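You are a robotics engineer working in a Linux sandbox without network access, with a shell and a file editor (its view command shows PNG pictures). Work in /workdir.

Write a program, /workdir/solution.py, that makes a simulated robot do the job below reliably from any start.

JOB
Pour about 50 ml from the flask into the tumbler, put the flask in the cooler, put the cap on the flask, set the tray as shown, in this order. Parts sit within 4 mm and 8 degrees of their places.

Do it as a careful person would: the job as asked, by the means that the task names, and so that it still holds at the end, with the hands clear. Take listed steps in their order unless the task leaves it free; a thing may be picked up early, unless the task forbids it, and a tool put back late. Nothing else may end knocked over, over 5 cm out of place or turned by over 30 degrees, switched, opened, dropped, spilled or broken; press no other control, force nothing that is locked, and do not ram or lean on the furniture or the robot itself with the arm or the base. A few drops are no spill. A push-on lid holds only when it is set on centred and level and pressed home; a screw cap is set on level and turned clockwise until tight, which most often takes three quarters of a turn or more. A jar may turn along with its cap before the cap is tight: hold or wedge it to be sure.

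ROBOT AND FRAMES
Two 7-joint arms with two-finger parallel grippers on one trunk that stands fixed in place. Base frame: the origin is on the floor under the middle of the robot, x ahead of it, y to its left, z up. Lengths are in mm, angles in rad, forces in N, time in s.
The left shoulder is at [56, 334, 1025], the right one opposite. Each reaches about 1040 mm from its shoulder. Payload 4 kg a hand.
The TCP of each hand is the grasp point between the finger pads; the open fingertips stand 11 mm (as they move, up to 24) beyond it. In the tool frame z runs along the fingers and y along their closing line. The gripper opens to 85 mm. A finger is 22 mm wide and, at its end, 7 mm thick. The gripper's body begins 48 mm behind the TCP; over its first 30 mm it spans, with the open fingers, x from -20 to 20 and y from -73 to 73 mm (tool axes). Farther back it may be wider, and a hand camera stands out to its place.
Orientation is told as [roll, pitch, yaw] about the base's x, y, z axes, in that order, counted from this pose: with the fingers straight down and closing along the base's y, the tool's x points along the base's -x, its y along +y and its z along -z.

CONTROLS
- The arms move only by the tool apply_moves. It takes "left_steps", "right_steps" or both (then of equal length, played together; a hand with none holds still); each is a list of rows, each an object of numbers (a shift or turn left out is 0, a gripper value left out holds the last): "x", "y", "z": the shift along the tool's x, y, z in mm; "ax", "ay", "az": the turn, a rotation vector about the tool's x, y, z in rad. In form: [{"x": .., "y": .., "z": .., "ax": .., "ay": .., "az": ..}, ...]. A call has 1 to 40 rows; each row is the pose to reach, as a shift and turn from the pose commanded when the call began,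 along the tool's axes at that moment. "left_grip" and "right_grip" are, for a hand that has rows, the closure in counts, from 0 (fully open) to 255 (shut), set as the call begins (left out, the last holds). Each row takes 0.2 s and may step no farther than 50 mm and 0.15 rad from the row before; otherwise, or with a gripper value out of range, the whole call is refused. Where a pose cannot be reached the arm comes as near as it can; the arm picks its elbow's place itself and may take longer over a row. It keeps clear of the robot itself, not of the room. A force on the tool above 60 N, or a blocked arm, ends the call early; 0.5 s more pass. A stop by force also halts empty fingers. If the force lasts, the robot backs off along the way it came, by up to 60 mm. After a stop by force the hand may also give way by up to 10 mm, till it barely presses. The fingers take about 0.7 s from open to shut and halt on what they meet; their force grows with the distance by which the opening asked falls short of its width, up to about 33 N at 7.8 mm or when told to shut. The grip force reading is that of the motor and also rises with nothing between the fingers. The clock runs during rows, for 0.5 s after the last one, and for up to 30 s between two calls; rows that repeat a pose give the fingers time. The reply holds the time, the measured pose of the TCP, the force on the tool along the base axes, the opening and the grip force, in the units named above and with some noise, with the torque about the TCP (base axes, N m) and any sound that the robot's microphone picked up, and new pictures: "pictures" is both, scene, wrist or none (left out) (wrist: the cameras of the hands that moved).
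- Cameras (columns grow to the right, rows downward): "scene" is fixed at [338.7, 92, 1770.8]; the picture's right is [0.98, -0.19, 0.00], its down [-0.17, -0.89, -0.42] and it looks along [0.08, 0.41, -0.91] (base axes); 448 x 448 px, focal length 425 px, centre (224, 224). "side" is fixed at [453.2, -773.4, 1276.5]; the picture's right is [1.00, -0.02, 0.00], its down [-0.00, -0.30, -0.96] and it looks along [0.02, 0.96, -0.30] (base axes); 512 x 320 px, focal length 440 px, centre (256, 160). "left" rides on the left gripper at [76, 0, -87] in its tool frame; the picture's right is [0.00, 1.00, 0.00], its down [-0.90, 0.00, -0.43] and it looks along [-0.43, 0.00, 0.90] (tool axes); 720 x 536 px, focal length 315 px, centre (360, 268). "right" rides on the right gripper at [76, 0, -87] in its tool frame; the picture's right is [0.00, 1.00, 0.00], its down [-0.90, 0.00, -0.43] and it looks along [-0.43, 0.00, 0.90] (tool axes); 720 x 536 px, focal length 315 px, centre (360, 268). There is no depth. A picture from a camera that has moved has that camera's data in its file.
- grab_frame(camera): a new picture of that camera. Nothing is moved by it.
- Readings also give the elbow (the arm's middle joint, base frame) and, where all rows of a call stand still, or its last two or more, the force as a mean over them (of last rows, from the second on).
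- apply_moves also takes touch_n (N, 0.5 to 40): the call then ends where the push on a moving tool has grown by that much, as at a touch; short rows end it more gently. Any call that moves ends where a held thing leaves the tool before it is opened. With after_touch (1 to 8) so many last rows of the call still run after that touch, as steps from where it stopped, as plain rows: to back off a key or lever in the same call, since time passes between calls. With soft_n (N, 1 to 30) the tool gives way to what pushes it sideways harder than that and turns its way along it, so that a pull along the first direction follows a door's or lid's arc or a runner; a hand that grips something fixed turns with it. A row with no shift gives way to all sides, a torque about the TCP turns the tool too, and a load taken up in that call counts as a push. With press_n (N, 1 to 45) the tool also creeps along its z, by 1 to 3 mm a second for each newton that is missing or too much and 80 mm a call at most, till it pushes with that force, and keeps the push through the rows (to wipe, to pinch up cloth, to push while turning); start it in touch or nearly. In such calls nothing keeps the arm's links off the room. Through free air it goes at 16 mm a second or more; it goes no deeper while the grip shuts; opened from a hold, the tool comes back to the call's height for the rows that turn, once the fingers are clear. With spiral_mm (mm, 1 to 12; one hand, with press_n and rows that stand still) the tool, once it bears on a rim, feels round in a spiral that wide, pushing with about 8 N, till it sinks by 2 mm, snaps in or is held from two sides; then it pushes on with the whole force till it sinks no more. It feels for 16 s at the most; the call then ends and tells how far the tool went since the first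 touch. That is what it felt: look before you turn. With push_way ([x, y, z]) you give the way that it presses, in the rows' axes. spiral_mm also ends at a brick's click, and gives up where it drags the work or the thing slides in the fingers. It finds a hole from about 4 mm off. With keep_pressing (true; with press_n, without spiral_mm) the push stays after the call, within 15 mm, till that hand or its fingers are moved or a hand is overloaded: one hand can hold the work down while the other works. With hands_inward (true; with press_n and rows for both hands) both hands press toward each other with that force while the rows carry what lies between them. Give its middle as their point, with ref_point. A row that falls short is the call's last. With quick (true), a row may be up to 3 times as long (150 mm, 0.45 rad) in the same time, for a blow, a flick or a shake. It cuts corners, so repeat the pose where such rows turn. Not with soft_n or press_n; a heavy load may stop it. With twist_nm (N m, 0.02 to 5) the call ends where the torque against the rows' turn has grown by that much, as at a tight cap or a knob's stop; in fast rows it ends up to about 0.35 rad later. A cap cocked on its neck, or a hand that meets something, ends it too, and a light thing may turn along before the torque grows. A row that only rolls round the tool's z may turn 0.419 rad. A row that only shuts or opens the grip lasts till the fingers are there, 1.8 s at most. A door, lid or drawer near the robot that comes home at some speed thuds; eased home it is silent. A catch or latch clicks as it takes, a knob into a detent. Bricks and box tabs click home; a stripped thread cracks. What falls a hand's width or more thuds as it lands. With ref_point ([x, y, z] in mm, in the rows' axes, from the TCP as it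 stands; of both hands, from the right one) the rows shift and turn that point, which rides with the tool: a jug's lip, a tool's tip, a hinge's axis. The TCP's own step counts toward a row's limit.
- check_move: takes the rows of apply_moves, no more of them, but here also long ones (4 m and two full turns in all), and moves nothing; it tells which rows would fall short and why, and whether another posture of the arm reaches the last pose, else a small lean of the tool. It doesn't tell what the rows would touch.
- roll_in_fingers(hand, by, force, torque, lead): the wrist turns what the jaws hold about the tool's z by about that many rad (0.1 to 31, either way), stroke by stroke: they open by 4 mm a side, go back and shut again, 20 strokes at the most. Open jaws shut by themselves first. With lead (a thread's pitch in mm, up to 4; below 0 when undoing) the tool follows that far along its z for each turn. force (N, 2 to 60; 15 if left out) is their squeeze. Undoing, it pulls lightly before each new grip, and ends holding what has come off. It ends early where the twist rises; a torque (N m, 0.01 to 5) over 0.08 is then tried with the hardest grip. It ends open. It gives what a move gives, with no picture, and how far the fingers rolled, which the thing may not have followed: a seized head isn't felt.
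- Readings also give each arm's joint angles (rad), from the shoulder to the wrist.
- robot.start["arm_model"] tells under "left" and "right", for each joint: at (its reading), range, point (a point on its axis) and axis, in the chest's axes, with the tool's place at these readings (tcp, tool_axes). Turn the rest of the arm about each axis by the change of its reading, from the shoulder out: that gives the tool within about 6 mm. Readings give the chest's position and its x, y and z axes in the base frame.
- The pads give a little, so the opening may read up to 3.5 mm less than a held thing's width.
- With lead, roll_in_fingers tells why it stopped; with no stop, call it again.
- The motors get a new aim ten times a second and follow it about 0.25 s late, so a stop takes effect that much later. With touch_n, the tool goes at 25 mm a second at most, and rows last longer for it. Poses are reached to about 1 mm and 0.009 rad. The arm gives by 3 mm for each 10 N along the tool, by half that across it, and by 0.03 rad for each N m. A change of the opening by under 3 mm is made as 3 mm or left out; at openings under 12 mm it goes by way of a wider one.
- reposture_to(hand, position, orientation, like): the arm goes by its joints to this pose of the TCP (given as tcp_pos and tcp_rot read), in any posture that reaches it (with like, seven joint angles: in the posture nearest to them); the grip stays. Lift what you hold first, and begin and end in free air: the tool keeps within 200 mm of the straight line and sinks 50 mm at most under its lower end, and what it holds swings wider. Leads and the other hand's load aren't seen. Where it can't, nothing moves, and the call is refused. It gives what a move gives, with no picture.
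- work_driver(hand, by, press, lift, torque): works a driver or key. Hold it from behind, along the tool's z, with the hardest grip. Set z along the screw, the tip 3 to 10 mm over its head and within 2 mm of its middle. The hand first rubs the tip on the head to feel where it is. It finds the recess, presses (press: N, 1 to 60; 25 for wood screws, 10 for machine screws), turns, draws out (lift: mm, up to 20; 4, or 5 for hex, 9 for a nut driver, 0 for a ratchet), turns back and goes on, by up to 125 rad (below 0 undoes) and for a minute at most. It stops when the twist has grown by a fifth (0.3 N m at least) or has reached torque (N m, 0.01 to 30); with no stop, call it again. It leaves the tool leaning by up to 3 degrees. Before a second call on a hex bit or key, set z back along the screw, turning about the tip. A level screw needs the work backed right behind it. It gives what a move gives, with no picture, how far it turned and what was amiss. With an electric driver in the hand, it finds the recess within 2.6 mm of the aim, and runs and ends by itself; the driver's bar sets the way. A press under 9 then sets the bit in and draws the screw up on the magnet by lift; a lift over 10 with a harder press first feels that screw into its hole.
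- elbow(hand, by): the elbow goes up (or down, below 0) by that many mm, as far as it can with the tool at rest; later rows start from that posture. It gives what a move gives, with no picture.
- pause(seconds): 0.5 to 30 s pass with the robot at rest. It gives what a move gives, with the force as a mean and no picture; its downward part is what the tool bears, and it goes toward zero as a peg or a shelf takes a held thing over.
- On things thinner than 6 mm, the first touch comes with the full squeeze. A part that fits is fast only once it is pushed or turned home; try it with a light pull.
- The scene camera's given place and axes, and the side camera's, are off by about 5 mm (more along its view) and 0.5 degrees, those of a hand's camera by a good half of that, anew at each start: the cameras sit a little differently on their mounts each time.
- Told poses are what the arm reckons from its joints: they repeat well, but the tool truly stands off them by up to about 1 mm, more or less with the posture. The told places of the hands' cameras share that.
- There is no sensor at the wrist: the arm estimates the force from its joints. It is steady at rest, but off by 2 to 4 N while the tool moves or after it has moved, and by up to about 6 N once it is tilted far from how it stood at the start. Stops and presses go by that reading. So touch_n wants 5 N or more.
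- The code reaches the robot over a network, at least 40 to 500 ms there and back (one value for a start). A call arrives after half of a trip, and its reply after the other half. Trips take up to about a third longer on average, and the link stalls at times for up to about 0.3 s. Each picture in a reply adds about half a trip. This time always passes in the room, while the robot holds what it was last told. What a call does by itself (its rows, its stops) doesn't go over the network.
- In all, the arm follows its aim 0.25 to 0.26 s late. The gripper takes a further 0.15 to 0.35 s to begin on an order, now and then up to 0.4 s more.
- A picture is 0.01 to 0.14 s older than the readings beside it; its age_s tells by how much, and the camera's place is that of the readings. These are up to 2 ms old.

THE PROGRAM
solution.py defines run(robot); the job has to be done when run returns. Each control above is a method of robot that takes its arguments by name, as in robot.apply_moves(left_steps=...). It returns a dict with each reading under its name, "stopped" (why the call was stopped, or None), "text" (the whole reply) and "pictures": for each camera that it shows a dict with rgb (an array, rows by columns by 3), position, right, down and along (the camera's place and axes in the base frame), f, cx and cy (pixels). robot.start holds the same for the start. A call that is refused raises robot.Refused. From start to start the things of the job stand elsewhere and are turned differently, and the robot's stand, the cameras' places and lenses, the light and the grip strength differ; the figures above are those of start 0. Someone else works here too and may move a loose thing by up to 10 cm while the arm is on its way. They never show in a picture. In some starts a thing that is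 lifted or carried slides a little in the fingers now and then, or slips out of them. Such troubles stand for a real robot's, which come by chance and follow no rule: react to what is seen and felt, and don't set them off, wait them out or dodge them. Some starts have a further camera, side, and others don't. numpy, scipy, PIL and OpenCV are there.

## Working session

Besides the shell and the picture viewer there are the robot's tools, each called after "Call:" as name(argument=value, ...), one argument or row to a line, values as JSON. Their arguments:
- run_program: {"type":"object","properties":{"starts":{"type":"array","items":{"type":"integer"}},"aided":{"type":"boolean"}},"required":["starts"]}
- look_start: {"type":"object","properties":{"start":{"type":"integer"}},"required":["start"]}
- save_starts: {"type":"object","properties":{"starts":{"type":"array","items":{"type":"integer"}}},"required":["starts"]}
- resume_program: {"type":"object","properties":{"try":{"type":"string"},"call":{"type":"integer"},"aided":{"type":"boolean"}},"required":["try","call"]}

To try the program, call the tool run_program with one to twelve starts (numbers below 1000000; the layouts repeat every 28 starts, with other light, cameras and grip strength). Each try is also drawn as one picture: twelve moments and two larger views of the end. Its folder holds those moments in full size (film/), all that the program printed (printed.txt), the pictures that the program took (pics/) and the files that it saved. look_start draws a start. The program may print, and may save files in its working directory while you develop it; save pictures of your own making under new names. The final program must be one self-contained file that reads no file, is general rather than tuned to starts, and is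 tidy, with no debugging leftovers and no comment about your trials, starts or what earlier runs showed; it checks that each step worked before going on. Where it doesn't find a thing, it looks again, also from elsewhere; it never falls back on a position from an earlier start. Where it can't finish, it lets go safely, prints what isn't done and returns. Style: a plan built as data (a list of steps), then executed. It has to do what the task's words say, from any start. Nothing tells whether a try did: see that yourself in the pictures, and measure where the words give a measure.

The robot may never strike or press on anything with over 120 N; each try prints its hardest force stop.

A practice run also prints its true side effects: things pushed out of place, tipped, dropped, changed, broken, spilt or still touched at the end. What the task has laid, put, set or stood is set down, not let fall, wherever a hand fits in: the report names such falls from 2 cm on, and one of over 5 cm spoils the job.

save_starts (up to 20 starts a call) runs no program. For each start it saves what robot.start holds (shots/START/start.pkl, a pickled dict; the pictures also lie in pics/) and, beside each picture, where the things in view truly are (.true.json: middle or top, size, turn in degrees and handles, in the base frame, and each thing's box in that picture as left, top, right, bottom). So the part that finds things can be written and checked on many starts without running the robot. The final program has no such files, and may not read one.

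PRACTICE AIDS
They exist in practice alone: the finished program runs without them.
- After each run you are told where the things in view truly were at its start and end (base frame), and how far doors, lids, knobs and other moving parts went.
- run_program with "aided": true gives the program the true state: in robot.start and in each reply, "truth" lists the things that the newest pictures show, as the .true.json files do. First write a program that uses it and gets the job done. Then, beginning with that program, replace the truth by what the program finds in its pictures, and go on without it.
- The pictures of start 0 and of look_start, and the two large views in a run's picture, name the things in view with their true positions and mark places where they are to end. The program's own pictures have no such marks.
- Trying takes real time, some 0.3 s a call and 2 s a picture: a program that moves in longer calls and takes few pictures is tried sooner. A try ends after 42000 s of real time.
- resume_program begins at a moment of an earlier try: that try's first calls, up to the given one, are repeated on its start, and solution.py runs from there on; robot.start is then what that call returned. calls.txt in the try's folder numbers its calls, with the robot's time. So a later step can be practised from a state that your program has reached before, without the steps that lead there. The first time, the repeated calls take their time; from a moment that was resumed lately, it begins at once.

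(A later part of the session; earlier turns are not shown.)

```bash
cd /workdir && cat src/c_fit.py
```

```text
# ---------------------------------------------------------------- fitting shapes to pictures

CLOUD = np.vstack([np.zeros(6), np.random.default_rng(0).uniform(-1, 1, (1500, 6))])


def tool_pose(reading, hand):
    rot = Rotation.from_euler("xyz", reading[hand + "_tcp_rot"]).as_matrix() @ np.diag([-1.0, 1.0, -1.0])
    return frame(reading[hand + "_tcp_pos"], rot)


class Camera:
    """What is learnt about a camera: the error of its mount, and the table's colour in its pictures."""

    def __init__(self):
        self.mount, self.grey = np.eye(4), None


class View:
    """A picture with its camera's place, and the hand that stands in it."""

    def __init__(self, picture, camera, hand=None):
        self.rgb = np.asarray(picture["rgb"])
        self.smooth = cv2.GaussianBlur(np.sqrt(self.rgb.astype(np.float32) / 255), (0, 0), 0.7)
        axes = np.array([picture[k] for k in ("right", "down", "along")], float).T
        self.told = frame(picture["position"], Rotation.from_matrix(axes).as_matrix())
        self.camera, self.hand = camera, hand
        self.f, self.centre = picture["f"], np.array([picture["cx"], picture["cy"]]) - 0.5

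    def tones(self):
        """Lightness, red less green and green less blue, all as logarithms."""
        r, g, b = np.moveaxis(2 * np.log(self.smooth + 0.02), -1, 0)
        return np.dstack([(r + g + b) / 3, r - g, g - b])

    @property
    def pose(self):
        return self.told @ self.camera.mount

    @property
    def eye(self):
        return self.pose[:3, 3]

    def project(self, points):
        p = unapply(self.pose, points)
        return self.centre + self.f * p[..., :2] / np.maximum(p[..., 2:], 1e-3)

    def shows(self, pixels, border=3):
        return ((pixels > border) & (pixels < np.array(self.rgb.shape[1::-1]) - 1 - border)).all(-1)

    def uncovered(self, bodies):
        """1 for the pixels that neither the hand nor these bodies cover."""
        mask = np.ones(self.rgb.shape[:2], np.uint8)
        for body in list(bodies) + ([self.hand] if self.hand else []):
            for part in body.parts:
                points = apply(body.pose, part.skin(20.0))
                pixels = self.project(points[unapply(self.pose, points)[:, 2] > 15])
                if len(pixels) > 2 and not part.clear:
                    cv2.fillConvexPoly(mask, cv2.convexHull(pixels.astype(np.int32)), 0)
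        return np.pad(cv2.erode(mask, np.ones((5, 5)))[1:-1, 1:-1], 1).astype(np.float32)

    def sample(self, image, pixels):
        pixels = pixels.astype(np.float32)
        return cv2.remap(image, pixels[..., 0], pixels[..., 1], cv2.INTER_LINEAR, borderMode=cv2.BORDER_REPLICATE)


class Trace:
    """A body's lines in one view, with the strength of the picture's edges across them."""

    STEP = 0.5

    def __init__(self, view, body, others, reach):
        rows = body.lines(view.eye, list(others) + ([view.hand] if view.hand else []))
        rows = rows[view.shows(view.project(rows[:, :3]))]
        self.view, self.points = view, rows[:, :3]
        self.pixels = view.project(self.points)
        along = unit(view.project(self.points + rows[:, 3:6] * 0.1) - self.pixels)
        self.normal = along[:, ::-1] * (1, -1)
        self.bright = np.sign(((view.project(self.points + rows[:, 6:] * 0.1) - self.pixels) * self.normal).sum(1))
        camera = view.pose
        p = unapply(camera, self.points)
        slope = np.c_[self.normal, -(self.normal * p[:, :2]).sum(1) / p[:, 2]] * view.f / p[:, 2:]
        self.push = slope @ camera[:3, :3].T
        self.scale = view.f / p[:, 2]
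        count = int(np.ceil(reach / self.STEP)) + 2
        self.offsets = np.arange(-count, count + 1) * self.STEP
        self.strength = np.zeros((len(rows), len(self.offsets)))
        if len(rows):
            line = self.pixels[:, None] + self.offsets[:, None] * self.normal[:, None]
            profile = sum(view.sample(view.smooth, line + along[:, None] * k) for k in (-1, 0, 1)) / 3
            change = np.gradient(profile, self.STEP, axis=1)
            light = change.mean(-1)
            strength = np.sqrt(light ** 2 + 4 * change.var(-1))
            self.strength = np.where(self.bright[:, None] * light < 0, 0, strength)

    def __len__(self):
        return len(self.points)

    def jacobian(self, pivot):
        """Pixels across each line for a shift of the body and for a turn about the pivot."""
        return np.c_[self.push, np.cross(self.points - pivot, self.push)]

    def match(self, spread):
        """Offset and weight of the likeliest edge across each point."""
        s = self.strength
        peak = (s[:, 1:-1] >= s[:, :-2]) & (s[:, 1:-1] > s[:, 2:])
        merit = peak * np.minimum(s[:, 1:-1], 0.04) * np.exp(-0.5 * (self.offsets[1:-1] / spread) ** 2)
        best = merit.argmax(1) + 1
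        a, b, c = (s[np.arange(len(s)), best + k] for k in (-1, 0, 1))
        offset = self.offsets[best] + self.STEP * np.clip(0.5 * (a - c) / (a - 2 * b + c - 1e-9), -1, 1)
        return offset, (merit.max(1) > 0) * np.clip((b - 0.004) / 0.012, 0, 1)


def solve_step(jacobian, offset, weight, sigma, so_far, spread):
    """A robust least-squares step, with each value drawn back to 0 as by its sigma."""
    prior = 1 / np.maximum(sigma, 1e-7) ** 2
    step = np.zeros(len(sigma))
    for _ in range(4):
        w = weight / (1 + ((offset - jacobian @ step) / (0.5 * spread)) ** 2) ** 2
        normal = (jacobian.T * w) @ jacobian + np.diag(prior)
        step = np.linalg.solve(normal, jacobian.T @ (w * offset) - prior * so_far)
    return step, normal


def support(traces):
    """The share of the traced points that have an edge close by."""
    found = 0.0
    for trace in traces:
        offset, weight = trace.match(1.5)
        found += (weight * np.exp(-0.5 * (offset / 0.9) ** 2)).sum()
    return found / (sum(map(len, traces)) + 8)


def fit(body, views, sigma, others=(), axes=np.eye(3), pivot=None, reach=4.0):
    """Move a body onto the edges in the views; gives it and its support.

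    sigma tells how far it may shift along and turn about the axes (through the pivot).
    """
    pivot = body.pos if pivot is None else pivot
    sigma, total = np.array(sigma, float), np.zeros(6)
    free = sigma > 0
    basis = np.kron(np.eye(2), axes)[:, free]
    start = body.pose
    scales = [view.f / np.linalg.norm(view.eye - body.pos) for view in views]
    for spread in (None, 2.0, 1.5, 1.0, 1.0, 0.8):
        traces = [Trace(view, body, others, 1.5 * reach * scale if spread is None else 4)
                  for view, scale in zip(views, scales)]
        traces = [trace for trace in traces if len(trace) > 3]
        if not traces:
            return body, 0.0
        jacobians = [trace.jacobian(pivot + axes @ total[:3]) @ basis for trace in traces]
        if spread is None:
            total[free] = best_guess(traces, jacobians, sigma[free], reach)
        else:
            offset, weight = np.hstack([trace.match(spread) for trace in traces])
            total[free] += solve_step(np.vstack(jacobians), offset, weight, sigma[free], total[free], spread)[0]
        body = body.at(shifted(turned(start, axes @ total[3:], pivot), axes @ total[:3]))
    return body, support([Trace(trace.view, body, others, 3) for trace in traces])


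def best_guess(traces, jacobians, sigma, reach):
    """The step, out of a cloud of steps, that puts the lines on the strongest edges."""
    lever = np.sqrt((np.vstack(jacobians) ** 2).mean(0)) / np.mean([trace.scale.mean() for trace in traces])
    span = np.minimum(2 * sigma, reach / np.maximum(1.5 * lever, 1e-6))
    steps = CLOUD[:, :len(sigma)] * span
    merit = -0.01 * ((steps / sigma) ** 2).sum(1) * sum(map(len, traces))
    for trace, jacobian in zip(traces, jacobians):
        s = np.clip(trace.strength / 0.03, 0, 1)
        s = cv2.GaussianBlur(s.astype(np.float32), (0, 1), 1.5)
        every = max(1, len(trace) // 150)
        index = np.clip(np.rint((steps @ jacobian[::every].T - trace.offsets[0]) / trace.STEP), 0, s.shape[1] - 1)
        merit += every * s[np.arange(0, len(s), every), index.astype(int)].sum(1)
    return steps[merit.argmax()]


def track_flask(flask, view, axes, pinch):
    """The held flask, moved between the pads if its faint rims then lie clearly better on the picture's edges."""
    rims = [apply(flask.pose, rim.ring(rim.z1)) for rim in FLASK_RIMS]
    points = np.vstack(rims)
    tx, ty = np.vstack([unit(np.roll(pixels, 1, 0) - np.roll(pixels, -1, 0)) for pixels in map(view.project, rims)]).T
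    grey = cv2.GaussianBlur(view.smooth.mean(-1), (0, 0), 1.0)
    slopes = [cv2.Sobel(grey, cv2.CV_32F, dx, 1 - dx, scale=1 / 8) for dx in (1, 0)]
    shifts = np.mgrid[-6:6.1:0.4, -0.6:0.7:0.4, -14:4.3:0.7].reshape(3, -1).T
    choices = []
    for tilt in np.arange(-14, 15) * 0.01:
        turn = turned(np.eye(4), axes[:, 1] * tilt, pinch)
        pixels = view.project(apply(turn, points) + (shifts @ axes.T)[:, None])
        dx, dy = (view.sample(slope, pixels) for slope in slopes)
        merit = np.clip((np.abs(dx * ty - dy * tx) - np.abs(dx * tx + dy * ty)) / 0.006, 0, 1).mean(1)
        merit -= 0.006 * np.abs(shifts[:, 0]) + 0.002 * np.abs(shifts[:, 2]) + 0.25 * abs(tilt)
        choices.append((merit.max(), shifted(turn @ flask.pose, axes @ shifts[merit.argmax()])))
        if tilt == 0:
            choices.append((merit[np.abs(shifts).max(1) < 2.2].max() + 0.06, flask.pose))
    return flask.at(max(choices, key=lambda choice: choice[0])[1])


def calibrate(tray, views):
    """Fit the tray and the mounts of the cameras together; gives the tray and its support."""
    cameras = list(dict.fromkeys(view.camera for view in views))
    sigma = np.r_[4, 4, 0.01, 0.001, 0.001, 0.03, [3, 3, 3, 0.006, 0.006, 0.006] * len(cameras),
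                  [0.3, 0.3, 0.3, 0.0005, 0.0005, 0.0005] * len(views)]
    total = np.zeros(len(sigma))
    for spread in (7, 6, 5, 4, 3, 2, 1.5, 1, 1):
        jacobians, matches = [], []
        for i, view in enumerate(views):
            trace = Trace(view, tray, (), 2 * spread)
            jacobian = np.zeros((len(trace), len(sigma) // 6, 6))
            own = 1 + cameras.index(view.camera)
            jacobian[:, 0] = trace.jacobian(tray.pos)
            jacobian[:, own] = -trace.jacobian(view.eye) @ np.kron(np.eye(2), view.pose[:3, :3])
            jacobian[:, 1 + len(cameras) + i] = jacobian[:, own]
            jacobians.append(jacobian.reshape(-1, len(sigma)))
            matches.append(trace.match(spread))
        step = solve_step(np.vstack(jacobians), *np.hstack(matches), sigma, total, spread)[0]
        total += step
        steps = step.reshape(-1, 2, 3)
        tray = tray.at(shifted(turned(tray.pose, steps[0, 1], tray.pos), steps[0, 0]))
        for pose, change in zip([camera.mount for camera in cameras] + [view.told for view in views], steps[1:]):
            pose[:] = pose @ frame(*change)
    return tray, support([Trace(view, tray, (), 3) for view in views])
```

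```bash
cd /workdir && cat src/d_find.py
```

```text
# ---------------------------------------------------------------- finding things by their colours

CELL = 2.0
# The range of each tone, counted from the table's.
COLOURS = {"grey": ((-0.55, 0.28), (-0.05, 0.05), (-0.07, 0.06)),
           "white": ((0.3, 2.0), (-0.04, 0.1), (-0.12, 0.08)),
           "bamboo": ((-0.5, 0.8), (0.13, 0.33), (0.16, 0.48)),
           "brown": ((-1.1, 0.1), (0.17, 0.58), (-0.06, 0.22)),
           "red": ((-1.5, -0.15), (0.22, 3.0), (-0.06, 0.45)),
           "wine": ((-4.0, -0.45), (0.03, 3.0), (-0.07, 0.25)),
           "blue": ((-4.0, 0.3), (-4.0, 0.05), (-3.0, -0.22)),
           "mint": ((-0.2, 0.9), (-0.22, -0.06), (-0.1, 0.08)),
           "yellow": ((-1.3, 0.8), (0.12, 0.5), (0.5, 5.0))}
SOFTNESS = np.array([0.15, 0.04, 0.05], np.float32)


def patch(inner, outer, half=(0, 0), at=(0, 0)):
    """Level points that lie between two distances from a point or from a rectangle's rim."""
    step = 1.0 if max(half) < 50 else CELL
    x, y = np.meshgrid(*(np.arange(-h - max(outer, 0), h + max(outer, 0) + 0.1, step) for h in half))
    distance = Prism(0, 1, half=half).outside(np.dstack([x, y, 0 * x]))
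    return np.dstack([x, y])[(distance >= inner) & (distance <= outer)] + at


# What tells each kind: (colour, weight, height, where).
SIGNS = {
    "tray": [("bamboo", 1, 12, patch(-90, -3, (145, 90))), ("bamboo", -1, 12, patch(6, 26, (145, 90)))],
    "table": [("grey", 1, 0, patch(-30, -4, (460, 225))), ("grey", -1, 0, patch(2, 12, (460, 225)))],
    "leaflet": [("white", 0.5, 8, patch(-9, 0, (208, 4), (0, 6))), ("white", -0.5, 0, patch(-9, 0, (208, 4), (0, -8))),
                ("white", 0.5, 60, np.vstack([patch(-9, 0, (4, 20), (x, 30)) for x in (-204, 204)])),
                ("white", -0.5, 60, np.vstack([patch(-9, 0, (4, 20), (x, 30)) for x in (-218, 218)]))],
    "block": [("bamboo", 1, 32, patch(-40, -2, (38, 85))), ("bamboo", -0.7, 32, patch(12, 22, (38, 85))),
              ("brown", 0.5, 170, patch(-9, 0, (6, 38), (-18, 0)))],
    "saucer": [("brown", 1, 14, patch(0, 27)), ("brown", -1, 14, patch(33, 38))],
    "lid": [("brown", 1, 11, patch(0, 27)), ("brown", -1, 11, patch(33, 38))],
    "cup": [("blue", 1, 60, patch(23, 26)), ("blue", -0.7, 68, patch(30, 35))],
    "tumbler": [("red", 1.6, 61, patch(26, 27)), ("red", -1, 61, patch(32, 36))],
    "pot": [("mint", 1.2, 35, patch(26, 28)), ("mint", -0.7, 36, patch(32, 36))],
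    "picks": [("white", 1.4, 38, patch(11.5, 13)), ("white", -0.7, 39, patch(17, 21)), ("white", -0.7, 50, patch(0, 6))],
    "cap": [("white", 1, 16, patch(0, 17)), ("white", -1, 16, patch(22, 27))],
    "juice": [("wine", 1, 0, patch(0, 22)), ("wine", -0.7, 0, patch(32, 38)), ("grey", -0.4, 0, patch(0, 22)),
              ("grey", 0.4, 0, patch(38, 46))],
    "handle": [("brown", 1.2, 170, patch(-9, 0, (6, 38))), ("brown", -1, 170, patch(10, 16, (6, 38)))],
    "stirrer": [("yellow", 1.2, 100, patch(0, 4.5)), ("yellow", -1, 100, patch(9, 13))],
}


def learn_grey(views, spots=None):
    """Take the table's colour from these spots on it, or else from the brighter pixels."""
    for camera in {view.camera for view in views}:
        tones = []
        for view in (view for view in views if view.camera is camera):
            free = view.uncovered(())
            if spots is None:
                low, high = np.percentile(view.tones[..., 0], (60, 85))
                tones.append(view.tones[(view.tones[..., 0] > low) & (view.tones[..., 0] < high) & (free > 0)])
            else:
                pixels = view.project(spots)[None]
                tones.append(view.sample(view.tones, pixels)[view.sample(free, pixels) > 0.9])
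        camera.grey = np.median(np.vstack(tones), axis=0)


def likeness(view, colour):
    low, high = np.array(COLOURS[colour], np.float32).T + view.camera.grey
    return np.clip(0.5 + np.minimum(view.tones - low, high - view.tones) / SOFTNESS, 0, 1).prod(-1)


def search(kind, views, middle, half, yaws=(0.0,), covers=(), count=1):
    """The best (merit, body) by colour, within `half` of the pose `middle` and turned from it by one of the yaws."""
    rim = int(max(np.linalg.norm(sign[3], axis=1).max() for sign in SIGNS[kind]) / CELL) + 2
    x, y = np.meshgrid(*(np.arange(-int(h / CELL) - rim, int(h / CELL) + rim + 1) * CELL for h in half))
    free = [view.uncovered(covers) for view in views]
    alike = {colour: [likeness(view, colour) * mask for view, mask in zip(views, free)]
             for colour in {sign[0] for sign in SIGNS[kind]}}
    layers = {}
    for colour, height in {(sign[0], sign[2]) for sign in SIGNS[kind]}:
        pixels = [view.project(apply(middle, np.dstack([x, y, 0 * x + height]))) for view in views]
        layers[colour, height] = [sum(view.sample(image, where) for view, image, where in zip(views, images, pixels))
                                  for images in (alike[colour], free)]
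    merit = np.zeros((len(yaws), *x.shape), np.float32)
    for i, yaw in enumerate(yaws):
        for colour, weight, height, points in SIGNS[kind]:
            cells = np.rint(points @ upright(0, 0, 0, yaw)[:2, :2].T / CELL).astype(int) + rim
            kernel = np.zeros((2 * rim + 1,) * 2, np.float32)
            np.add.at(kernel, (cells[:, 1], cells[:, 0]), 1 / len(cells))
            hits, seen = (cv2.filter2D(layer, -1, kernel) for layer in layers[colour, height])
            merit[i] += weight * hits / (seen + 0.2)
    inner = np.s_[rim:-rim, rim:-rim]
    best, turn, x, y = merit.max(0)[inner], merit.argmax(0)[inner], x[inner], y[inner]
    taken = np.zeros(best.shape, np.uint8)
    for body in covers:
        cells = (unapply(middle, apply(body.pose, body.skin(20.0)))[:, :2] - (x[0, 0], y[0, 0])) / CELL
        cv2.fillConvexPoly(taken, cv2.convexHull(cells.astype(np.int32)), 1)
    best[cv2.dilate(taken, np.ones((9, 9))) > 0] = -9
    out = []
    for _ in range(count):
        at = np.unravel_index(best.argmax(), best.shape)
        out.append((float(best[at]), make(kind, middle @ upright(x[at], y[at], 0, yaws[turn[at]]))))
        best[np.hypot(x - x[at], y - y[at]) < rim * CELL * 0.7] = -9
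    return out


def best_views(body, views, others, count=4):
    """The views that show most of a body."""
    def shown(view):
        points = body.lines(view.eye, [*others, view.hand] if view.hand else others)[:, :3]
        return view.shows(view.project(points)).sum() / np.linalg.norm(view.eye - body.pos)
    return sorted(views, key=shown, reverse=True)[:count]


def candidates(kind, views, middle, half, others):
    """(merit by colour, support by edges, body) for the likeliest places of a thing that stands on `middle`'s plane."""
    turns = np.arange({"block": 48, "handle": 24}.get(kind, 1)) * np.pi / 24
    if kind == "juice":
        found = [(merit, body.at(body.pose @ upright(0, 0, 0, yaw))) for level in (40, 52, 64, 76)
                 for merit, body in search(kind, views, raised(middle, level), half, turns, others, 2)
                 for yaw in (0, 0.52, 1.05)]
    else:
        found = search(kind, views, middle, half, turns, others, 5)
    sigma = (5, 5, 6 if kind == "juice" else 0, 0, 0, {"juice": 0.15, "block": 0.05, "handle": 0.05}.get(kind, 0))
    out = []
    for merit, body in found:
        if merit > 0.25:
            chosen = best_views(body, views, others)
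            body, backing = fit(body, chosen, sigma, others, reach=7.0)
            rival = {"saucer": "lid", "lid": "saucer"}.get(kind)
            if not rival or fit(make(rival, body.pose), chosen, sigma, others)[1] < backing:
                out.append((merit, backing, body))
    return sorted(out, key=lambda choice: -choice[0] - 2 * choice[1])


# ---------------------------------------------------------------- finding a thing that has fallen

HUES = {"stirrer": "yellow", "handle": "brown", "saucer": "brown", "lid": "brown", "cap": "white", "picks": "white",
        "pot": "mint", "cup": "blue"}
VOXEL = 2.5
SPACE = np.array([320.0, 320.0, 200.0])


def carve(colour, views, corner, others):
    """For each voxel of the space from that corner, how well the views agree that it has the colour."""
    points = corner + np.moveaxis(np.indices((SPACE / VOXEL).astype(int)), 0, -1) * VOXEL
    hits, seen = [], []
    for view in views:
        free, pixels = view.uncovered(()), view.project(points.reshape(len(points), -1, 3))
        hits.append(view.sample(likeness(view, colour) * free, pixels).reshape(points.shape[:3]))
        seen.append(view.sample(free, pixels).reshape(points.shape[:3]))
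    likely, volume = sum(hits) > 1.2, np.zeros(points.shape[:3])
    weight = np.full(likely.sum(), 0.5)
    for view, hit, shown in zip(views, hits, seen):
        open_to = ~np.any([other.hides(points[likely], view.eye, 1.5) for other in others], axis=0)
        volume[likely] += open_to * hit[likely]
        weight += open_to * shown[likely]
    volume[likely] = (volume[likely] / weight) ** 3
    return np.pad(volume[1:-1, 1:-1, 1:-1], 1)


def fillings(kind, volume, corner, count):
    """The distinct poses in which the thing best fills the volume, found by climbing from random ones."""
    rng = np.random.default_rng(0)
    body = make(kind, np.eye(4))
    cloud = rng.uniform(body.skin().min(0) - 8, body.skin().max(0) + 8, (4000, 3))
    depth = body.distance(cloud)
    inner, outer = cloud[depth < -0.5][:60], cloud[(depth > 4) & (depth < 8)][:60]
    middle = inner.mean(0)
    probes = np.vstack([inner, outer]) - middle
    weights = np.r_[[1 / len(inner)] * len(inner), [-0.6 / len(outer)] * len(outer)]

    def merit(places, turns):
        cells = np.rint((places[:, None] + probes @ turns.transpose(0, 2, 1) - corner) / VOXEL).astype(int)
        return volume[tuple(np.clip(cells, 0, np.array(volume.shape) - 1).T)].T @ weights

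    cells = rng.choice(volume.size, 30000, p=(volume.ravel() + 1e-12) / (volume + 1e-12).sum())
    turns = Rotation.random(len(cells), rng).as_matrix()
    places = corner + np.transpose(np.unravel_index(cells, volume.shape)) * VOXEL
    places -= (turns @ (rng.choice(inner, len(cells)) - middle)[..., None])[..., 0]
    best = np.argsort(-merit(places, turns))[:400]
    places, turns, merits = places[best], turns[best], merit(places[best], turns[best])
    for spread in np.geomspace(8, 0.7, 300):
        new_places = places + rng.normal(0, spread / 2, places.shape)
        new_turns = Rotation.from_rotvec(rng.normal(0, spread / 40, places.shape)).as_matrix() @ turns
        new_merits = merit(new_places, new_turns)
        up = new_merits > merits
        places[up], turns[up], merits[up] = new_places[up], new_turns[up], new_merits[up]
    out = []
    for i in np.argsort(-merits):
        pose = frame(places[i], turns[i]) @ frame(-middle)
        if len(out) < count and merits[i] > 0.05 and all(gap(pose, other) > 10 for other in out):
            out.append(pose)
    return out


def colour_share(body, views, others):
    """How much of what shows of the thing has its colour."""
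    points = apply(body.pose, body.parts[0].skin(5.0) if body.kind in ("handle", "picks") else body.skin(5.0))
    points += 0.15 * (points.mean(0) - points)
    hits, seen = 0.0, 10.0
    for view in views:
        pixels = view.project(points[~np.any([other.hides(points, view.eye, 1.5) for other in others], axis=0)])[None]
        if pixels.size:
            free = view.uncovered(())
            hits += view.sample(likeness(view, HUES[body.kind]) * free, pixels).sum()
            seen += view.sample(free, pixels).sum()
    return hits / seen


def unrest(body, others):
    """By how many mm the thing floats, is sunk in the table, or has its middle outside of what it rests on."""
    points = apply(body.pose, body.skin(5.0))
    room = np.min([points[:, 2] - TABLE] + [np.maximum(other.distance(points), 0) for other in others], axis=0)
    resting = cv2.convexHull(points[room < room.min() + 3, :2].astype(np.float32))
    outside = -cv2.pointPolygonTest(resting, tuple(points[:, :2].mean(0)), True)
    return max(0.0, abs(room.min()) - 1.5) + max(0.0, outside - 3) / 3


def guesses(kind, views, spot, others):
    """Poses in which a fallen thing may lie: by the space that its colour fills, and level on the table or the tray."""
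    corner = np.array([*(spot[:2] - SPACE[:2] / 2), TABLE - VOXEL])
    volume = carve(HUES[kind], views, corner, others)
    if kind == "handle":
        bars = [fit(make("bar", pose), views, (4, 4, 4, 0.15, 0.15, 0.15), others, reach=6.0)[0]
                for pose in fillings("bar", volume, corner, 4)]
        poses = [bar.pose @ upright(0, 0, 0, roll) @ frame(rot=(np.pi / 2, 0, 0)) @ frame((0, 0, -165))
                 for bar in bars for roll in np.arange(0, 2 * np.pi, 0.04)]
        poses = [pose for pose in poses if pose[2, 3] > TABLE - 15]
        return sorted(poses, key=lambda pose: -support([Trace(view, make(kind, pose), others, 3) for view in views]))[:8]
    poses = fillings(kind, volume, corner, 8)
    level = [body.pose for height in (0, 8, 16)
             for _, body in search(kind, views, upright(*spot[:2], TABLE + height), SPACE[:2] / 2, covers=others[1:], count=2)]
    level += [upright(*apply(pose, (0, 0, 8))[:2], TABLE + height) for pose in poses[:2] for height in (0, 8)]
    return poses + level + [pose @ frame((0, 0, 16), (np.pi, 0, 0)) for pose in level if kind in ("cap", "saucer")]


def fallen(kind, views, spot, others):
    """The thing, if the views show it resting near the spot, whichever way round."""
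    best = (0.55, None)
    for pose in guesses(kind, views, spot, others):
        body = make(kind, pose)
        for reach in (7.0, 3.0):
            body, backing = fit(body, views, (4, 4, 4, 0.1, 0.1, 0.1), others, pivot=body.middle, reach=reach)
        merit = backing + 0.4 * colour_share(body, views, others) - 0.02 * min(unrest(body, others), 10) - 0.02 * tilt_of(body.pose)
        print('  cand %.2f: %.2f %.2f %.1f tilt %.0f' % (merit, backing, colour_share(body, views, others), unrest(body, others), np.degrees(tilt_of(body.pose))), body.middle) if DEBUG else 0
        best = max(best, (merit, body), key=lambda choice: choice[0])
    SCORE[0] = best[0]
    return best[1]
DEBUG = False; SCORE = [0]
```

```bash
cd /workdir && cat src/e_motion.py
```

```text
# ---------------------------------------------------------------- moving the arms

UPPER_ARM, FOREARM = 421.0, 314.0
NEAREST, FARTHEST, STEEPEST = 285.0, 712.0, 0.22
CAMERA = np.array([76.0, 0.0, -87.0])
GAZE, GAZE_ASIDE = np.array([-0.24, 0.0, 0.97]), np.array([-0.15, 0.45, 0.88])
LEVELS = (0, 60, 100, 130, 160, 200, 240, 290, 340, 400)
SLANTS = [UP] + [np.array([np.cos(a) * run, np.sin(a) * run, 1]) for run in (0.2, 0.6) for a in np.arange(8) * np.pi / 4]
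WIDE = 10


class Trouble(Exception):
    """A step cannot go on as it was planned."""


def hand_pose(pos, heading, lean, roll=0.0):
    """Camera side toward `heading`, fingers leaning that way by `lean` and sideways by `roll`."""
    return frame(pos, Rotation.from_euler("ZYX", [heading, -lean, np.pi + roll]).as_matrix())


def heading_of(pose):
    return np.arctan2(pose[1, 0] + pose[0, 1], pose[0, 0] - pose[1, 1])


def reach_band(height):
    """Least and greatest level distance of the wrist from the shoulder; the upper arm never stands upright."""
    over_elbow = height - UPPER_ARM * np.cos(STEEPEST)
    past_elbow, near, far = np.sqrt(np.maximum(
        np.square([FOREARM, NEAREST, FARTHEST]) - np.square([over_elbow, height, height]), 0))
    return max(UPPER_ARM * np.sin(STEEPEST) + past_elbow, near), far


def blend(a, b, t, turn=None):
    """The pose part way from a to b, turning about the vertical by `turn` in all."""
    turn = wrap(heading_of(b) - heading_of(a)) if turn is None else turn
    rest = rotvec_of(a.T @ frame(rot=-UP * turn) @ b)
    rot = frame(rot=UP * turn * t) @ frame(rot=a[:3, :3]) @ frame(rot=rest * t)
    return frame(a[:3, 3] + (b[:3, 3] - a[:3, 3]) * t, rot[:3, :3])


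def stride(a, b, step, swing):
    """How many rows it takes from a to b."""
    return max(gap(a, b) / step, np.linalg.norm(rotvec_of(a.T @ b)) / swing)


def paced(poses, step, swing, ease=0):
    """Evenly timed poses along a chain of poses, easing in and out over `ease` rows."""
    lengths = np.r_[0, np.cumsum([stride(a, b, step, swing) + 1e-6 for a, b in zip(poses, poses[1:])])]
    for count in itertools.count(max(1, int(np.ceil(lengths[-1])))):
        speed = np.minimum(1, np.minimum(np.arange(1, count + 1), np.arange(count, 0, -1)) / (ease + 1))
        if speed.sum() >= lengths[-1]:
            break
    out = []
    for s in np.cumsum(speed) / speed.sum() * lengths[-1]:
        i = min(np.searchsorted(lengths, s) - 1, len(poses) - 2)
        out.append(blend(poses[i], poses[i + 1], (s - lengths[i]) / (lengths[i + 1] - lengths[i])))
    return out


def clearance(poses, points, bodies, cap=15.0, table=True):
    """The least distance, up to cap, of points carried through the poses from the bodies and the table."""
    cloud = np.vstack([apply(pose, points) for pose in poses])
    least = min(cap, cloud[:, 2].min() - TABLE) if table else cap
    for body in bodies:
        least = min(least, body.distance(cloud, cap).min())
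    return least


def crowding(poses, points, bodies):
    """A cost for each part of the bodies that the points come near; infinite if they all but touch."""
    cloud = np.vstack([apply(pose, points) for pose in poses])
    cost = 0.0
    for body in bodies:
        local = unapply(body.pose, cloud)
        for part in body.parts:
            near = local[((local - part.middle) ** 2).sum(1) < (part.reach + 12) ** 2]
            least = part.distance(near).min(initial=12)
            if least < 1:
                return np.inf
            cost += 1.5 * (1 - least / 12) ** 2
    return cost


class Arm:
    """One arm: what it can reach, and its moves, grip and camera."""

    def __init__(self, robot, state, name):
        self.robot, self.state, self.name = robot, state, name
        self.model = model = {key: np.array(value, float) for key, value in robot.start["arm_model"][name].items()}
        self.shoulder = model["point"][1] + robot.start["chest position"]
        self.length = np.linalg.norm(model["tcp"] - model["point"][5])
        self.home_joints = np.r_[0.5 * np.sign(self.shoulder[1] * model["axis"][0, 2]), 0.33, 0, 1.2, 0, 1.61, 0]
        self.home = self.pose_at(self.home_joints)
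        self.aim = self.pose
        self.camera = Camera()
        self.held = self.taken = self.doubt = None
        self.shunned = []
        self.heard = ""

    @property
    def pose(self):
        return tool_pose(self.state, self.name)

    @property
    def opening(self):
        return self.state[self.name + "_grip_width"]

    @property
    def joints(self):
        return np.array(self.state[self.name + "_joint angles"])

    @property
    def flipped(self):
        return self.joints[5] < 0 or abs(self.joints[4]) > 2.4

    @property
    def wound(self):
        """Whether the joints have left the posture that the reckoning of reach counts on."""
        return self.flipped or self.joints[1] < 0 or abs(self.joints[2]) > 1.6

    def pose_at(self, joints):
        pose = frame(self.model["tcp"], self.model["tool_axes"].T)
        for point, axis, change in reversed(list(zip(self.model["point"], self.model["axis"], joints - self.model["at"]))):
            pose = turned(pose, axis * change, point)
        return shifted(pose, self.shoulder - self.model["point"][1])

    def wrist(self, pose):
        return pose[:3, 3] - self.length * pose[:3, 2] - self.shoulder

    def bearing(self, pose):
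        wrist = self.wrist(pose)
        return np.arctan2(wrist[1], wrist[0])

    def elbow(self, pose):
        """The elbow's highest place for a pose, from the shoulder."""
        wrist = self.wrist(pose)
        d = np.linalg.norm(wrist)
        cosine = np.clip((UPPER_ARM ** 2 + d ** 2 - FOREARM ** 2) / (2 * UPPER_ARM * d), -1, 1)
        return UPPER_ARM * (wrist / d * cosine + unit(UP - wrist * wrist[2] / d ** 2) * np.sqrt(1 - cosine ** 2))

    def twist(self, pose):
        """The heading counted from the arm's own direction: about what the wrist joints have to turn."""
        return wrap(heading_of(pose) - self.bearing(pose))

    def strain(self, pose):
        """0 for a pose well within reach, 1 near a limit, infinite beyond it."""
        wrist = self.wrist(pose)
        flat = np.linalg.norm(wrist[:2])
        low, high = reach_band(wrist[2])
        if not low <= flat <= high or any(stride(pose, other, 15, 0.3) < 1 for other in self.shunned):
            return np.inf
        bend = np.arccos(np.clip(unit(wrist - self.elbow(pose)) @ pose[:3, 2], -1, 1))
        twist, bearing = abs(self.twist(pose)), abs(self.bearing(pose))
        if bend > 2.0 or twist > 2.85 or bearing > 2.3:
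            return np.inf
        return max(0, 1 - (high - flat) / 60, 0.6 - (flat - low) / 80, (bend - 1.55) / 0.4, 0.7 - 1.5 * bend,
                   (twist - 1.3) / 1.1, (bearing - 1.6) / 0.6)

    def within_reach(self, pose):
        """The pose, moved level toward or away from the shoulder as far as the reach asks."""
        wrist = self.wrist(pose)
        flat = np.linalg.norm(wrist[:2])
        low, high = reach_band(wrist[2])
        return shifted(pose, [*(wrist[:2] / flat * (np.clip(flat, low + 1, high - 1) - flat)), 0])

    def bulk(self, opening=None, held=None):
        points = hand_skin(round(self.opening if opening is None else opening))
        return points if held is None else np.vstack([points, apply(held.pose, held.skin())])

    def shaft(self, pose, height, points, bodies, berth):
        """A clear chain of poses from this one up to that height, upright if it can be and else slanted; or None."""
        rise = max(0.0, height - pose[2, 3])
        need = min(berth, clearance([pose], points, bodies) - 1)
        for slant in SLANTS if rise > 0.5 and berth < WIDE else SLANTS[:1]:
            bend = shifted(pose, slant * min(rise, 80))
            chain = [pose] + [self.within_reach(way) for way in paced([pose, bend, raised(bend, rise - min(rise, 80))], 12, 1)]
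            if all(clearance(chain[::every], points, bodies) >= need for every in (5, 1)):
                return chain
        return None

    def routes(self, goal, points, bodies, via):
        """Yield the lowest clear ways to the goal, straight or bent toward `via`; those with a wide berth come first.

        A way is a list of legs (up, across, down), each a chain of poses.
        """
        start = self.aim
        natural = self.bearing(goal) - self.bearing(start) + self.twist(goal) - self.twist(start)
        turns = [natural] + [natural - np.sign(natural) * 2 * np.pi] * int(self.wound)
        need = (20 if self.held else 12) if stride(start, goal, 10, 0.1) > 1 else clearance([start, goal], points, bodies) - 1
        for turn, berth, detour in itertools.product(turns, (WIDE, 3), (0.0, 1.0)):
            for level in LEVELS:
                up, down = (self.shaft(pose, max(TABLE + level, goal[2, 3]), points, bodies, berth) for pose in (start, goal))
                if up is None or down is None:
                    continue
                count = int(max(abs(turn) / 0.25, stride(up[-1], down[-1], 30, 0.25), 6 * detour)) + 1
                across = [blend(up[-1], down[-1], t, turn) for t in np.linspace(0, 1, count + 1)]
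                pull = detour * np.array([*(via - across[count // 2][:3, 3])[:2], 0])
                across = [shifted(pose, pull * np.sin(np.pi * i / count)) for i, pose in enumerate(across)]
                across = across[:1] + [self.within_reach(pose) for pose in paced(across, 12, 0.08)]
                if all(clearance(across[::every], points, bodies, need + 1) >= need for every in (5, 1)):
                    yield [leg[1:] for leg in (up, across, down[::-1]) if stride(leg[0], leg[len(leg) // 2], 1, 0.01) > 0.5]
                    break

    def call(self, control, **arguments):
        try:
            reply = getattr(self.robot, control)(**arguments)
        except self.robot.Refused as refusal:
            raise Trouble(f"{control} was refused: {refusal}") from refusal
        self.state.update({key: value for key, value in reply.items() if key in self.state})
        self.heard += str(reply.get("heard") or "")
        return reply

    def rows(self, poses):
        back = inverse(self.aim)
        return [dict(zip(("x", "y", "z", "ax", "ay", "az"), map(float, (*step[:3, 3], *rotvec_of(step)))))
                for step in (back @ pose for pose in poses)]

    def can_follow(self, poses):
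        """Ask the robot whether the arm gets through the poses."""
        reply = self.call("check_move", **{self.name + "_steps": self.rows(poses[::-(len(poses) // 40 + 1)][::-1])})
        return "short" not in reply["text"]

    def play(self, poses, opening=None, **options):
        """One call through the given poses. Rows count from the commanded pose, so that is kept track of."""
        if opening is not None:
            options[self.name + "_grip"] = int(np.clip(round((85.7 - opening) / 0.337), 0, 255))
        reply = self.call("apply_moves", **{self.name + "_steps": self.rows(poses)}, **options)
        plain = not reply["stopped"] and "press_n" not in options and stride(poses[-1], self.pose, 4, 0.02) < 1
        self.aim = blend(poses[-1], self.pose, min(0.8, 0.2 + gap(self.aim, poses[-1]) / 300) if plain else 1.0)
        return reply

    def follow(self, legs, step=45.0, swing=0.13, ease=1, **options):
        """Go through chains of poses, all but halting at the end of each; gives the last reply."""
        poses = [self.aim]
        for leg in legs:
            poses += paced([poses[-1], *leg], step, swing, ease) + leg[-1:]
        poses = poses[1:] or poses
        while True:
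            count = sum(1 for _ in itertools.takewhile(
                lambda pose: np.linalg.norm(rotvec_of(self.aim.T @ pose)) < 2.9, poses[:40]))
            reply = self.play(poses[:count], **options)
            if reply["stopped"] or count == len(poses) or stride(self.aim, poses[count], 50, 0.15) > 1:
                return reply
            poses = poses[count:]

    def move(self, goal, step=20.0, **options):
        """Go straight to the goal; tells whether nothing stopped the hand."""
        return not self.follow([[goal]], step, 0.06, **options)["stopped"]

    def rise(self, height, step=20.0):
        self.move(raised(self.aim, height), step)

    def grip(self, opening):
        self.play([self.aim], opening)

    def way_home(self, step):
        """Postures that lead home, that far apart; a flipped wrist is made straight and spun back on the way."""
        stops = [self.joints, self.home_joints]
        if self.flipped:
            straight = np.r_[self.home_joints[0], 0.1, 0, 2.0, self.joints[4], 0, self.joints[6]]
            stops[1:1] = straight, straight * (1, 1, 1, 1, 0, 0, 0)
        counts = [int(np.abs((b - a) * (1, 1.5, 1, 1, 0.5, 1, 0.3)).max() / step) + 1 for a, b in zip(stops, stops[1:])]
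        return np.vstack([np.linspace(a, b, count + 1)[1:] for a, b, count in zip(stops, stops[1:], counts)])

    def go_home(self):
        for joints in self.way_home(0.9):
            pose = self.pose_at(joints)
            rot = Rotation.from_matrix(pose[:3, :3] @ np.diag([-1.0, 1.0, -1.0])).as_euler("xyz")
            self.call("reposture_to", hand=self.name, position=pose[:3, 3].tolist(), orientation=rot.tolist(),
                      like=joints.tolist())
            self.aim = self.pose

    def lift_elbow(self):
        sunk = self.shoulder[2] + self.elbow(self.pose)[2] - self.state[self.name + "_elbow"][2]
        if sunk > 30:
            self.call("elbow", hand=self.name, by=float(sunk))
            self.aim = blend(self.aim, self.pose, 0.5)

    def view(self):
        picture = self.call("grab_frame", camera=self.name)["pictures"][self.name]
        return View(picture, self.camera, Body("hand", hand_parts(round(self.opening, 1)), self.pose))

    def vantages(self, spot, distance, heading=None, slant=0.2):
        """(cost, pose) for pictures of a spot from about that far, with the camera about that way round.

        A held thing stays upright, and the camera looks past it.
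        """
        own = np.arctan2(*(spot - self.shoulder)[1::-1])
        stances = [(hand_pose((0, 0, 0), 0.0, lean), GAZE) for lean in (0.0, 0.25, 0.5, 0.75, 1.0)]
        if self.held:
            stances = [(inverse(self.held.pose), GAZE_ASIDE * (1, side, 1)) for side in (1, -1)]
        out = []
        for turn, (stance, gaze) in itertools.product(np.arange(-6, 7) * 0.3, stances):
            pose = upright(0, 0, 0, own + turn - heading_of(stance)) @ stance
            pose = shifted(pose, spot - apply(pose, CAMERA + gaze * distance))
            near = self.within_reach(pose)
            off = 0.1 * abs(turn) if heading is None else abs(wrap(own + turn - heading))
            awry = (0.4 + slant) * abs(np.pi - tilt_of(pose) - slant)
            out.append((gap(pose, near) / distance * 5 + self.strain(near) + 0.7 * off + awry, near))
        return out
```

```bash
cd /workdir && cat src/f_scene.py
```

```text
# ---------------------------------------------------------------- keeping track of the things

# What stands on the table, the easiest to tell first.
LOOSE = ("block", "cup", "pot", "cap", "lid", "saucer", "saucer", "tumbler", "flask", "picks")
# What stands in the block, and where.
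IN_BLOCK = (("handle", (-18, 0, 5)), ("stirrer", (22, -24, 5)), ("stirrer", (22, 24, 5)))


def stands(body):
    """Whether a loose thing is upright on the table or in the block."""
    return tilt_of(body.pose) < 0.07 and body.pos[2] < TABLE + (7 if body.kind in dict(IN_BLOCK) else 2.5)


class Scene:
    """Where everything is, and the looking that keeps this true."""

    def __init__(self, robot):
        self.robot = robot
        state = dict(robot.start)
        self.arms = [Arm(robot, state, name) for name in ("left", "right")]
        self.workers = self.arms
        self.tray = self.table = self.leaflet = self.room = None
        self.loose, self.seated = [], {}
        self.level = self.juice = 0.0
        self.source = None

    def things(self, *without):
        bodies = [self.tray, self.leaflet, *self.loose, *self.seated.values()]
        return [body for body in bodies if body and body not in without]

    def nearest(self, kind):
        """The loose thing of that kind that is nearest to the tray."""
        if not any(body.kind == kind for body in self.loose):
            self.find_fallen(kind, self.tray.pos)
        return min((body for body in self.loose if body.kind == kind), key=lambda body: gap(body.pose, self.tray.pose))

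    def arm_for(self, spot):
        return min(self.workers, key=lambda arm: np.linalg.norm(arm.shoulder - spot))

    def obstacles(self, *without):
        return self.things(*without) + [self.room]

    def go(self, arm, goal, opening=None, then=()):
        """Take the hand, and what it holds, to the goal on a clear way, such that it can go on through `then`."""
        for other in self.arms:
            if other is not arm and gap(other.pose, other.home) > 20:
                self.rest(other)
        if arm.wound and not arm.held:
            self.rest(arm)
        self.travel(arm, goal, opening, then)

    def travel(self, arm, goal, opening=None, then=()):
        arm.lift_elbow()
        points = arm.bulk(max(arm.opening, opening or 0), arm.held)
        routes = arm.routes(goal, points, self.obstacles(), apply(self.tray.pose, (0, -150, 0)))
        legs = next((legs for legs in routes if arm.can_follow([*sum(legs, []), goal, *then])), None)
        if legs is None:
            arm.shunned += [goal, *then]
            raise Trouble("there is no clear way for the hand")
        pace = (30.0, 0.1, 2) if arm.held else (45.0, 0.13, 1)
        reply = arm.follow(legs, *pace, opening=opening)
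        if reply["stopped"] or stride(arm.pose, goal, 8, 0.04) > 1:
            raise Trouble(f"the hand did not arrive ({reply['stopped'] or 'out of reach'})")

    def rest(self, arm):
        """Raise an empty hand till its way home is clear, and take it there."""
        for _ in range(6):
            poses = [arm.pose_at(joints) for joints in arm.way_home(0.05)]
            if arm.pose[2, 3] > TABLE + 200 and clearance(poses, arm.bulk(), self.obstacles(), 40) >= 40:
                return arm.go_home()
            higher = raised(arm.aim, max(60, TABLE + 210 - arm.aim[2, 3]))
            self.travel(arm, arm.within_reach(shifted(higher, -30 * self.tray.pose[:3, 1])))
        raise Trouble("there is no clear way home for the hand")

    def holder(self):
        return next((arm for arm in self.arms if arm.held), None)

    def look(self, spot, distance, heading=None, arms=None, slant=0.2):
        """A picture of the spot from about that far."""
        arms = [self.holder()] if self.holder() else arms or self.workers
        choices = [(cost + gap(arm.pose, pose) / 1500, arm, pose)
                   for arm in arms for cost, pose in arm.vantages(spot, distance, heading, slant)]
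        for _, arm, pose in sorted(choices, key=lambda choice: choice[0]):
            if clearance([pose], arm.bulk(85, arm.held), self.obstacles()) >= 14:
                self.go(arm, pose, None if arm.held else 85.0)
                return arm.view()
        raise Trouble("there is no free place to look from")

    def look_round(self, spot, distance):
        """Pictures of the spot from three sides."""
        arm = self.arm_for(spot)
        own = np.arctan2(*(spot - arm.shoulder)[1::-1])
        return [self.look(spot, distance, own + turn, [arm], slant) for turn, slant in ((1.5, 0.6), (0, 0.0), (-1.5, 0.6))]

    def spot_tray(self):
        """The tray, roughly: in the scene camera's pictures from before and after the arms go home, else from the hands."""
        camera = Camera()
        views = [View(self.robot.start["pictures"]["scene"], camera)]
        for arm in sorted(self.arms, key=lambda arm: gap(arm.pose, arm.home)):
            arm.go_home()
        views.append(View(self.robot.grab_frame(camera="scene")["pictures"]["scene"], camera))
        for arm, inward in [(None, 0), *itertools.product(self.arms, (0.0, 0.7, 1.3))]:
            if arm:
                swing = -UP * inward * np.sign(arm.shoulder[1])
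                lookout = arm.within_reach(turned(turned(arm.home, arm.home[:3, 1] * -0.5, arm.home[:3, 3] + UP * 310),
                                                  swing, arm.shoulder))
                arm.move(lookout, 40)
                views = [arm.view()]
                arm.move(arm.home, 40)
            learn_grey(views)
            merit, tray = max((search("tray", [view], upright(520, 0, TABLE), (330, 700), np.arange(36) * np.pi / 36)[0]
                               for view in views), key=lambda found: found[0])
            if merit > 0.42:
                facing_away = tray.pose[:2, 1] @ tray.pos[:2] > 0
                return tray if facing_away else tray.at(tray.pose @ upright(0, 0, 0, np.pi))
        raise Trouble("the tray is not to be seen")

    def survey(self):
        """Find the tray, calibrate the hands' cameras on it, and find the rest."""
        self.tray = self.spot_tray()
        self.room = make("unexplored", self.tray.pose)
        reach = {arm: np.linalg.norm((arm.shoulder - self.tray.pos)[:2]) for arm in self.arms}
        self.workers = [arm for arm in self.arms if reach[arm] <= max(800, min(reach.values()))]
        views = []
        for arm in self.workers:
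            own = np.arctan2(*(self.tray.pos - arm.shoulder)[1::-1])
            views += [self.look(self.tray.pos, 320, own + turn, [arm]) for turn in (1.3, 0, -1.3)]
            for side in (1, -1):
                if arm is self.arm_for(apply(self.tray.pose, (side * 300, 0, 0))):
                    views += [self.look(apply(self.tray.pose, (side * 310, y, 0)), 360,
                                        yaw_of(self.tray.pose) + np.pi / 2 + side * turn, [arm])
                              for y, turn in ((-50, 0.6), (130, -0.6))]
        learn_grey(views, apply(self.tray.pose, [(side * x, y, 0) for side in (1, -1)
                                                 for x in range(180, 401, 20) for y in range(-120, 101, 20)]))
        rough = search("tray", views, self.tray.pose, (40, 40), np.linspace(-0.09, 0.09, 13))[0][1]
        self.tray, backing = calibrate(rough, views)
        if backing < 0.6:
            raise Trouble("the tray does not look as it should")
        turns = np.linspace(-0.28, 0.28, 29)
        self.table = search("table", views, self.tray.pose @ upright(0, 50, 0), (90, 90), turns)[0][1]
        leaflet = search("leaflet", views, self.tray.pose @ upright(0, 140, 0), (130, 70), turns)[0][1]
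        self.leaflet = fit(leaflet, views, (4, 4, 0, 0, 0, 0.03), [self.tray], reach=8.0)[0]
        for kind in LOOSE:
            self.find(kind, views)
        self.room = make("neighbours", self.table.pose)

    def recognise(self, kind, views, middle, half):
        """Enter the thing among the loose ones if the views show it."""
        found = candidates("juice" if kind == "flask" else kind, views, middle, half, self.things())
        if not found or found[0][1] < 0.33 or found[0][0] + 2 * found[0][1] < 1.35:
            return None
        body = found[0][2]
        if kind == "flask":
            self.level = body.pos[2] - TABLE
            body = filled_flask(raised(body.pose, -self.level), self.level)
        self.loose.append(body)
        if kind == "block":
            for name, place in IN_BLOCK:
                part = make(name, body.pose @ upright(*place))
                part, backing = fit(part, best_views(part, views, [body]), (1, 1, 0, 0, 0, 0), [body])
                if backing > 0.3:
                    self.loose.append(part)
        return body

    def find(self, kind, views, near=None):
        """Search the views, then new ones from round the place given, then new ones of the whole table."""
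        views = list(views)
        whole = self.table.pose, (445, 210)
        stations = [(apply(self.table.pose, (x, y, 0)), turn, whole) for turn in (0.7, -0.7)
                    for x, y in ((330, -110), (330, 110), (0, -150), (-330, -110), (-330, 110))]
        if near is not None:
            stations = [(near, turn, (upright(*near[:2], TABLE), (130, 130))) for turn in (0, 0.9, -0.9)] + stations
        body = self.recognise(kind, views, *whole) if views else None
        for spot, turn, region in stations:
            if body:
                return body
            views = views[-5:] + [self.look(spot, 330, yaw_of(self.table.pose) + np.pi / 2 + turn)]
            body = self.recognise(kind, views, *region)
        if not body:
            raise Trouble(f"the {kind} is not to be seen")
        return body

    def find_fallen(self, kind, near):
        """Look for a thing that may lie any way round: about that place, and then all over the table."""
        if kind not in HUES:
            return self.find(kind, [], np.array([*near[:2], TABLE]))
        spots = [apply(self.table.pose, (x, y, 0)) for x in (-345, -115, 115, 345) for y in (-110, 80)]
        for spot in [np.array([*near[:2], TABLE]), *sorted(spots, key=lambda spot: np.linalg.norm(spot - near))]:
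            body = fallen(kind, self.look_round(spot, 330), spot, self.things())
            if body:
                spot = body.middle
                body = fallen(kind, self.look_round(spot, 240), spot, self.things()) or body
                if stands(body) and kind not in dict(IN_BLOCK):
                    body.pose = upright(*body.pos[:2], TABLE)
                print('fallen', kind, body.middle, 'tilt %.0f' % np.degrees(tilt_of(body.pose)))
                self.loose.append(body)
                return body
        raise Trouble(f"the {kind} is not to be seen")

    def move_tray(self, pose):
        change = pose @ inverse(self.tray.pose)
        for body in (self.tray, *self.seated.values()):
            body.pose = change @ body.pose

    def refit_tray(self, view, *others):
        """Correct the tray's place, and that of all that sits on it, by a close picture; else look for it anew."""
        if len(Trace(view, self.tray, self.things(self.tray) + list(others), 1)) < 40:
            return None
        for reach in (2.5, 9.0):
            tray, backing = fit(self.tray, [view], (0.6 * reach, 0.6 * reach, 0.5, 0, 0, 0.0005 * reach ** 2),
                                self.things(self.tray) + list(others), reach=reach)
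            if backing > 0.5:
                return self.move_tray(tray.pose)
        views = [self.look(self.tray.pos, 400, yaw_of(self.tray.pose) + np.pi / 2 + turn) for turn in (0.8, 0, -0.8)]
        rough = search("tray", views, self.tray.pose, (120, 120), np.linspace(-0.6, 0.6, 41))[0][1]
        tray, backing = fit(rough, views, (6, 6, 0, 0, 0, 0.04), reach=12.0)
        if backing > 0.4:
            self.move_tray(tray.pose)
        raise Trouble("the tray was not seen where it had been")

    def confirm(self, body, views, reach=4.0, least=0.38):
        """Correct a resting thing's place by close pictures; tells whether it is there."""
        turn = {"flask": 0.05, "handle": 0.02, "block": 0.02}.get(body.kind, 0)
        tilt = {"stirrer": 0.02, "handle": 0.01}.get(body.kind, 0)
        sigma, pivot = (2.5, 2.5, 0.4, tilt, tilt, turn), body.pos
        if tilt_of(body.pose) > 0.1:
            sigma, pivot = (1.0, 1.0, 0.4, 0.003, 0.003, 0.015), body.middle
        found, backing = fit(body, views, sigma, self.things(body), pivot=pivot, reach=reach)
        if backing > least:
            body.pose = found.pose
        return backing > least

    def find_again(self, body):
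        """Look for a loose thing that is no longer where it was; what stood in the block is sought with the block."""
        block = self.nearest("block")
        gone = [other for other in self.loose if gap(other.pose, block.pose) < 40 and stands(other)]
        gone, sought = (gone, block) if body in gone else ([body], body)
        self.loose = [other for other in self.loose if other not in gone]
        if stands(sought):
            self.find(sought.kind, [], sought.pos)
        else:
            self.find_fallen(sought.kind, body.middle)
```

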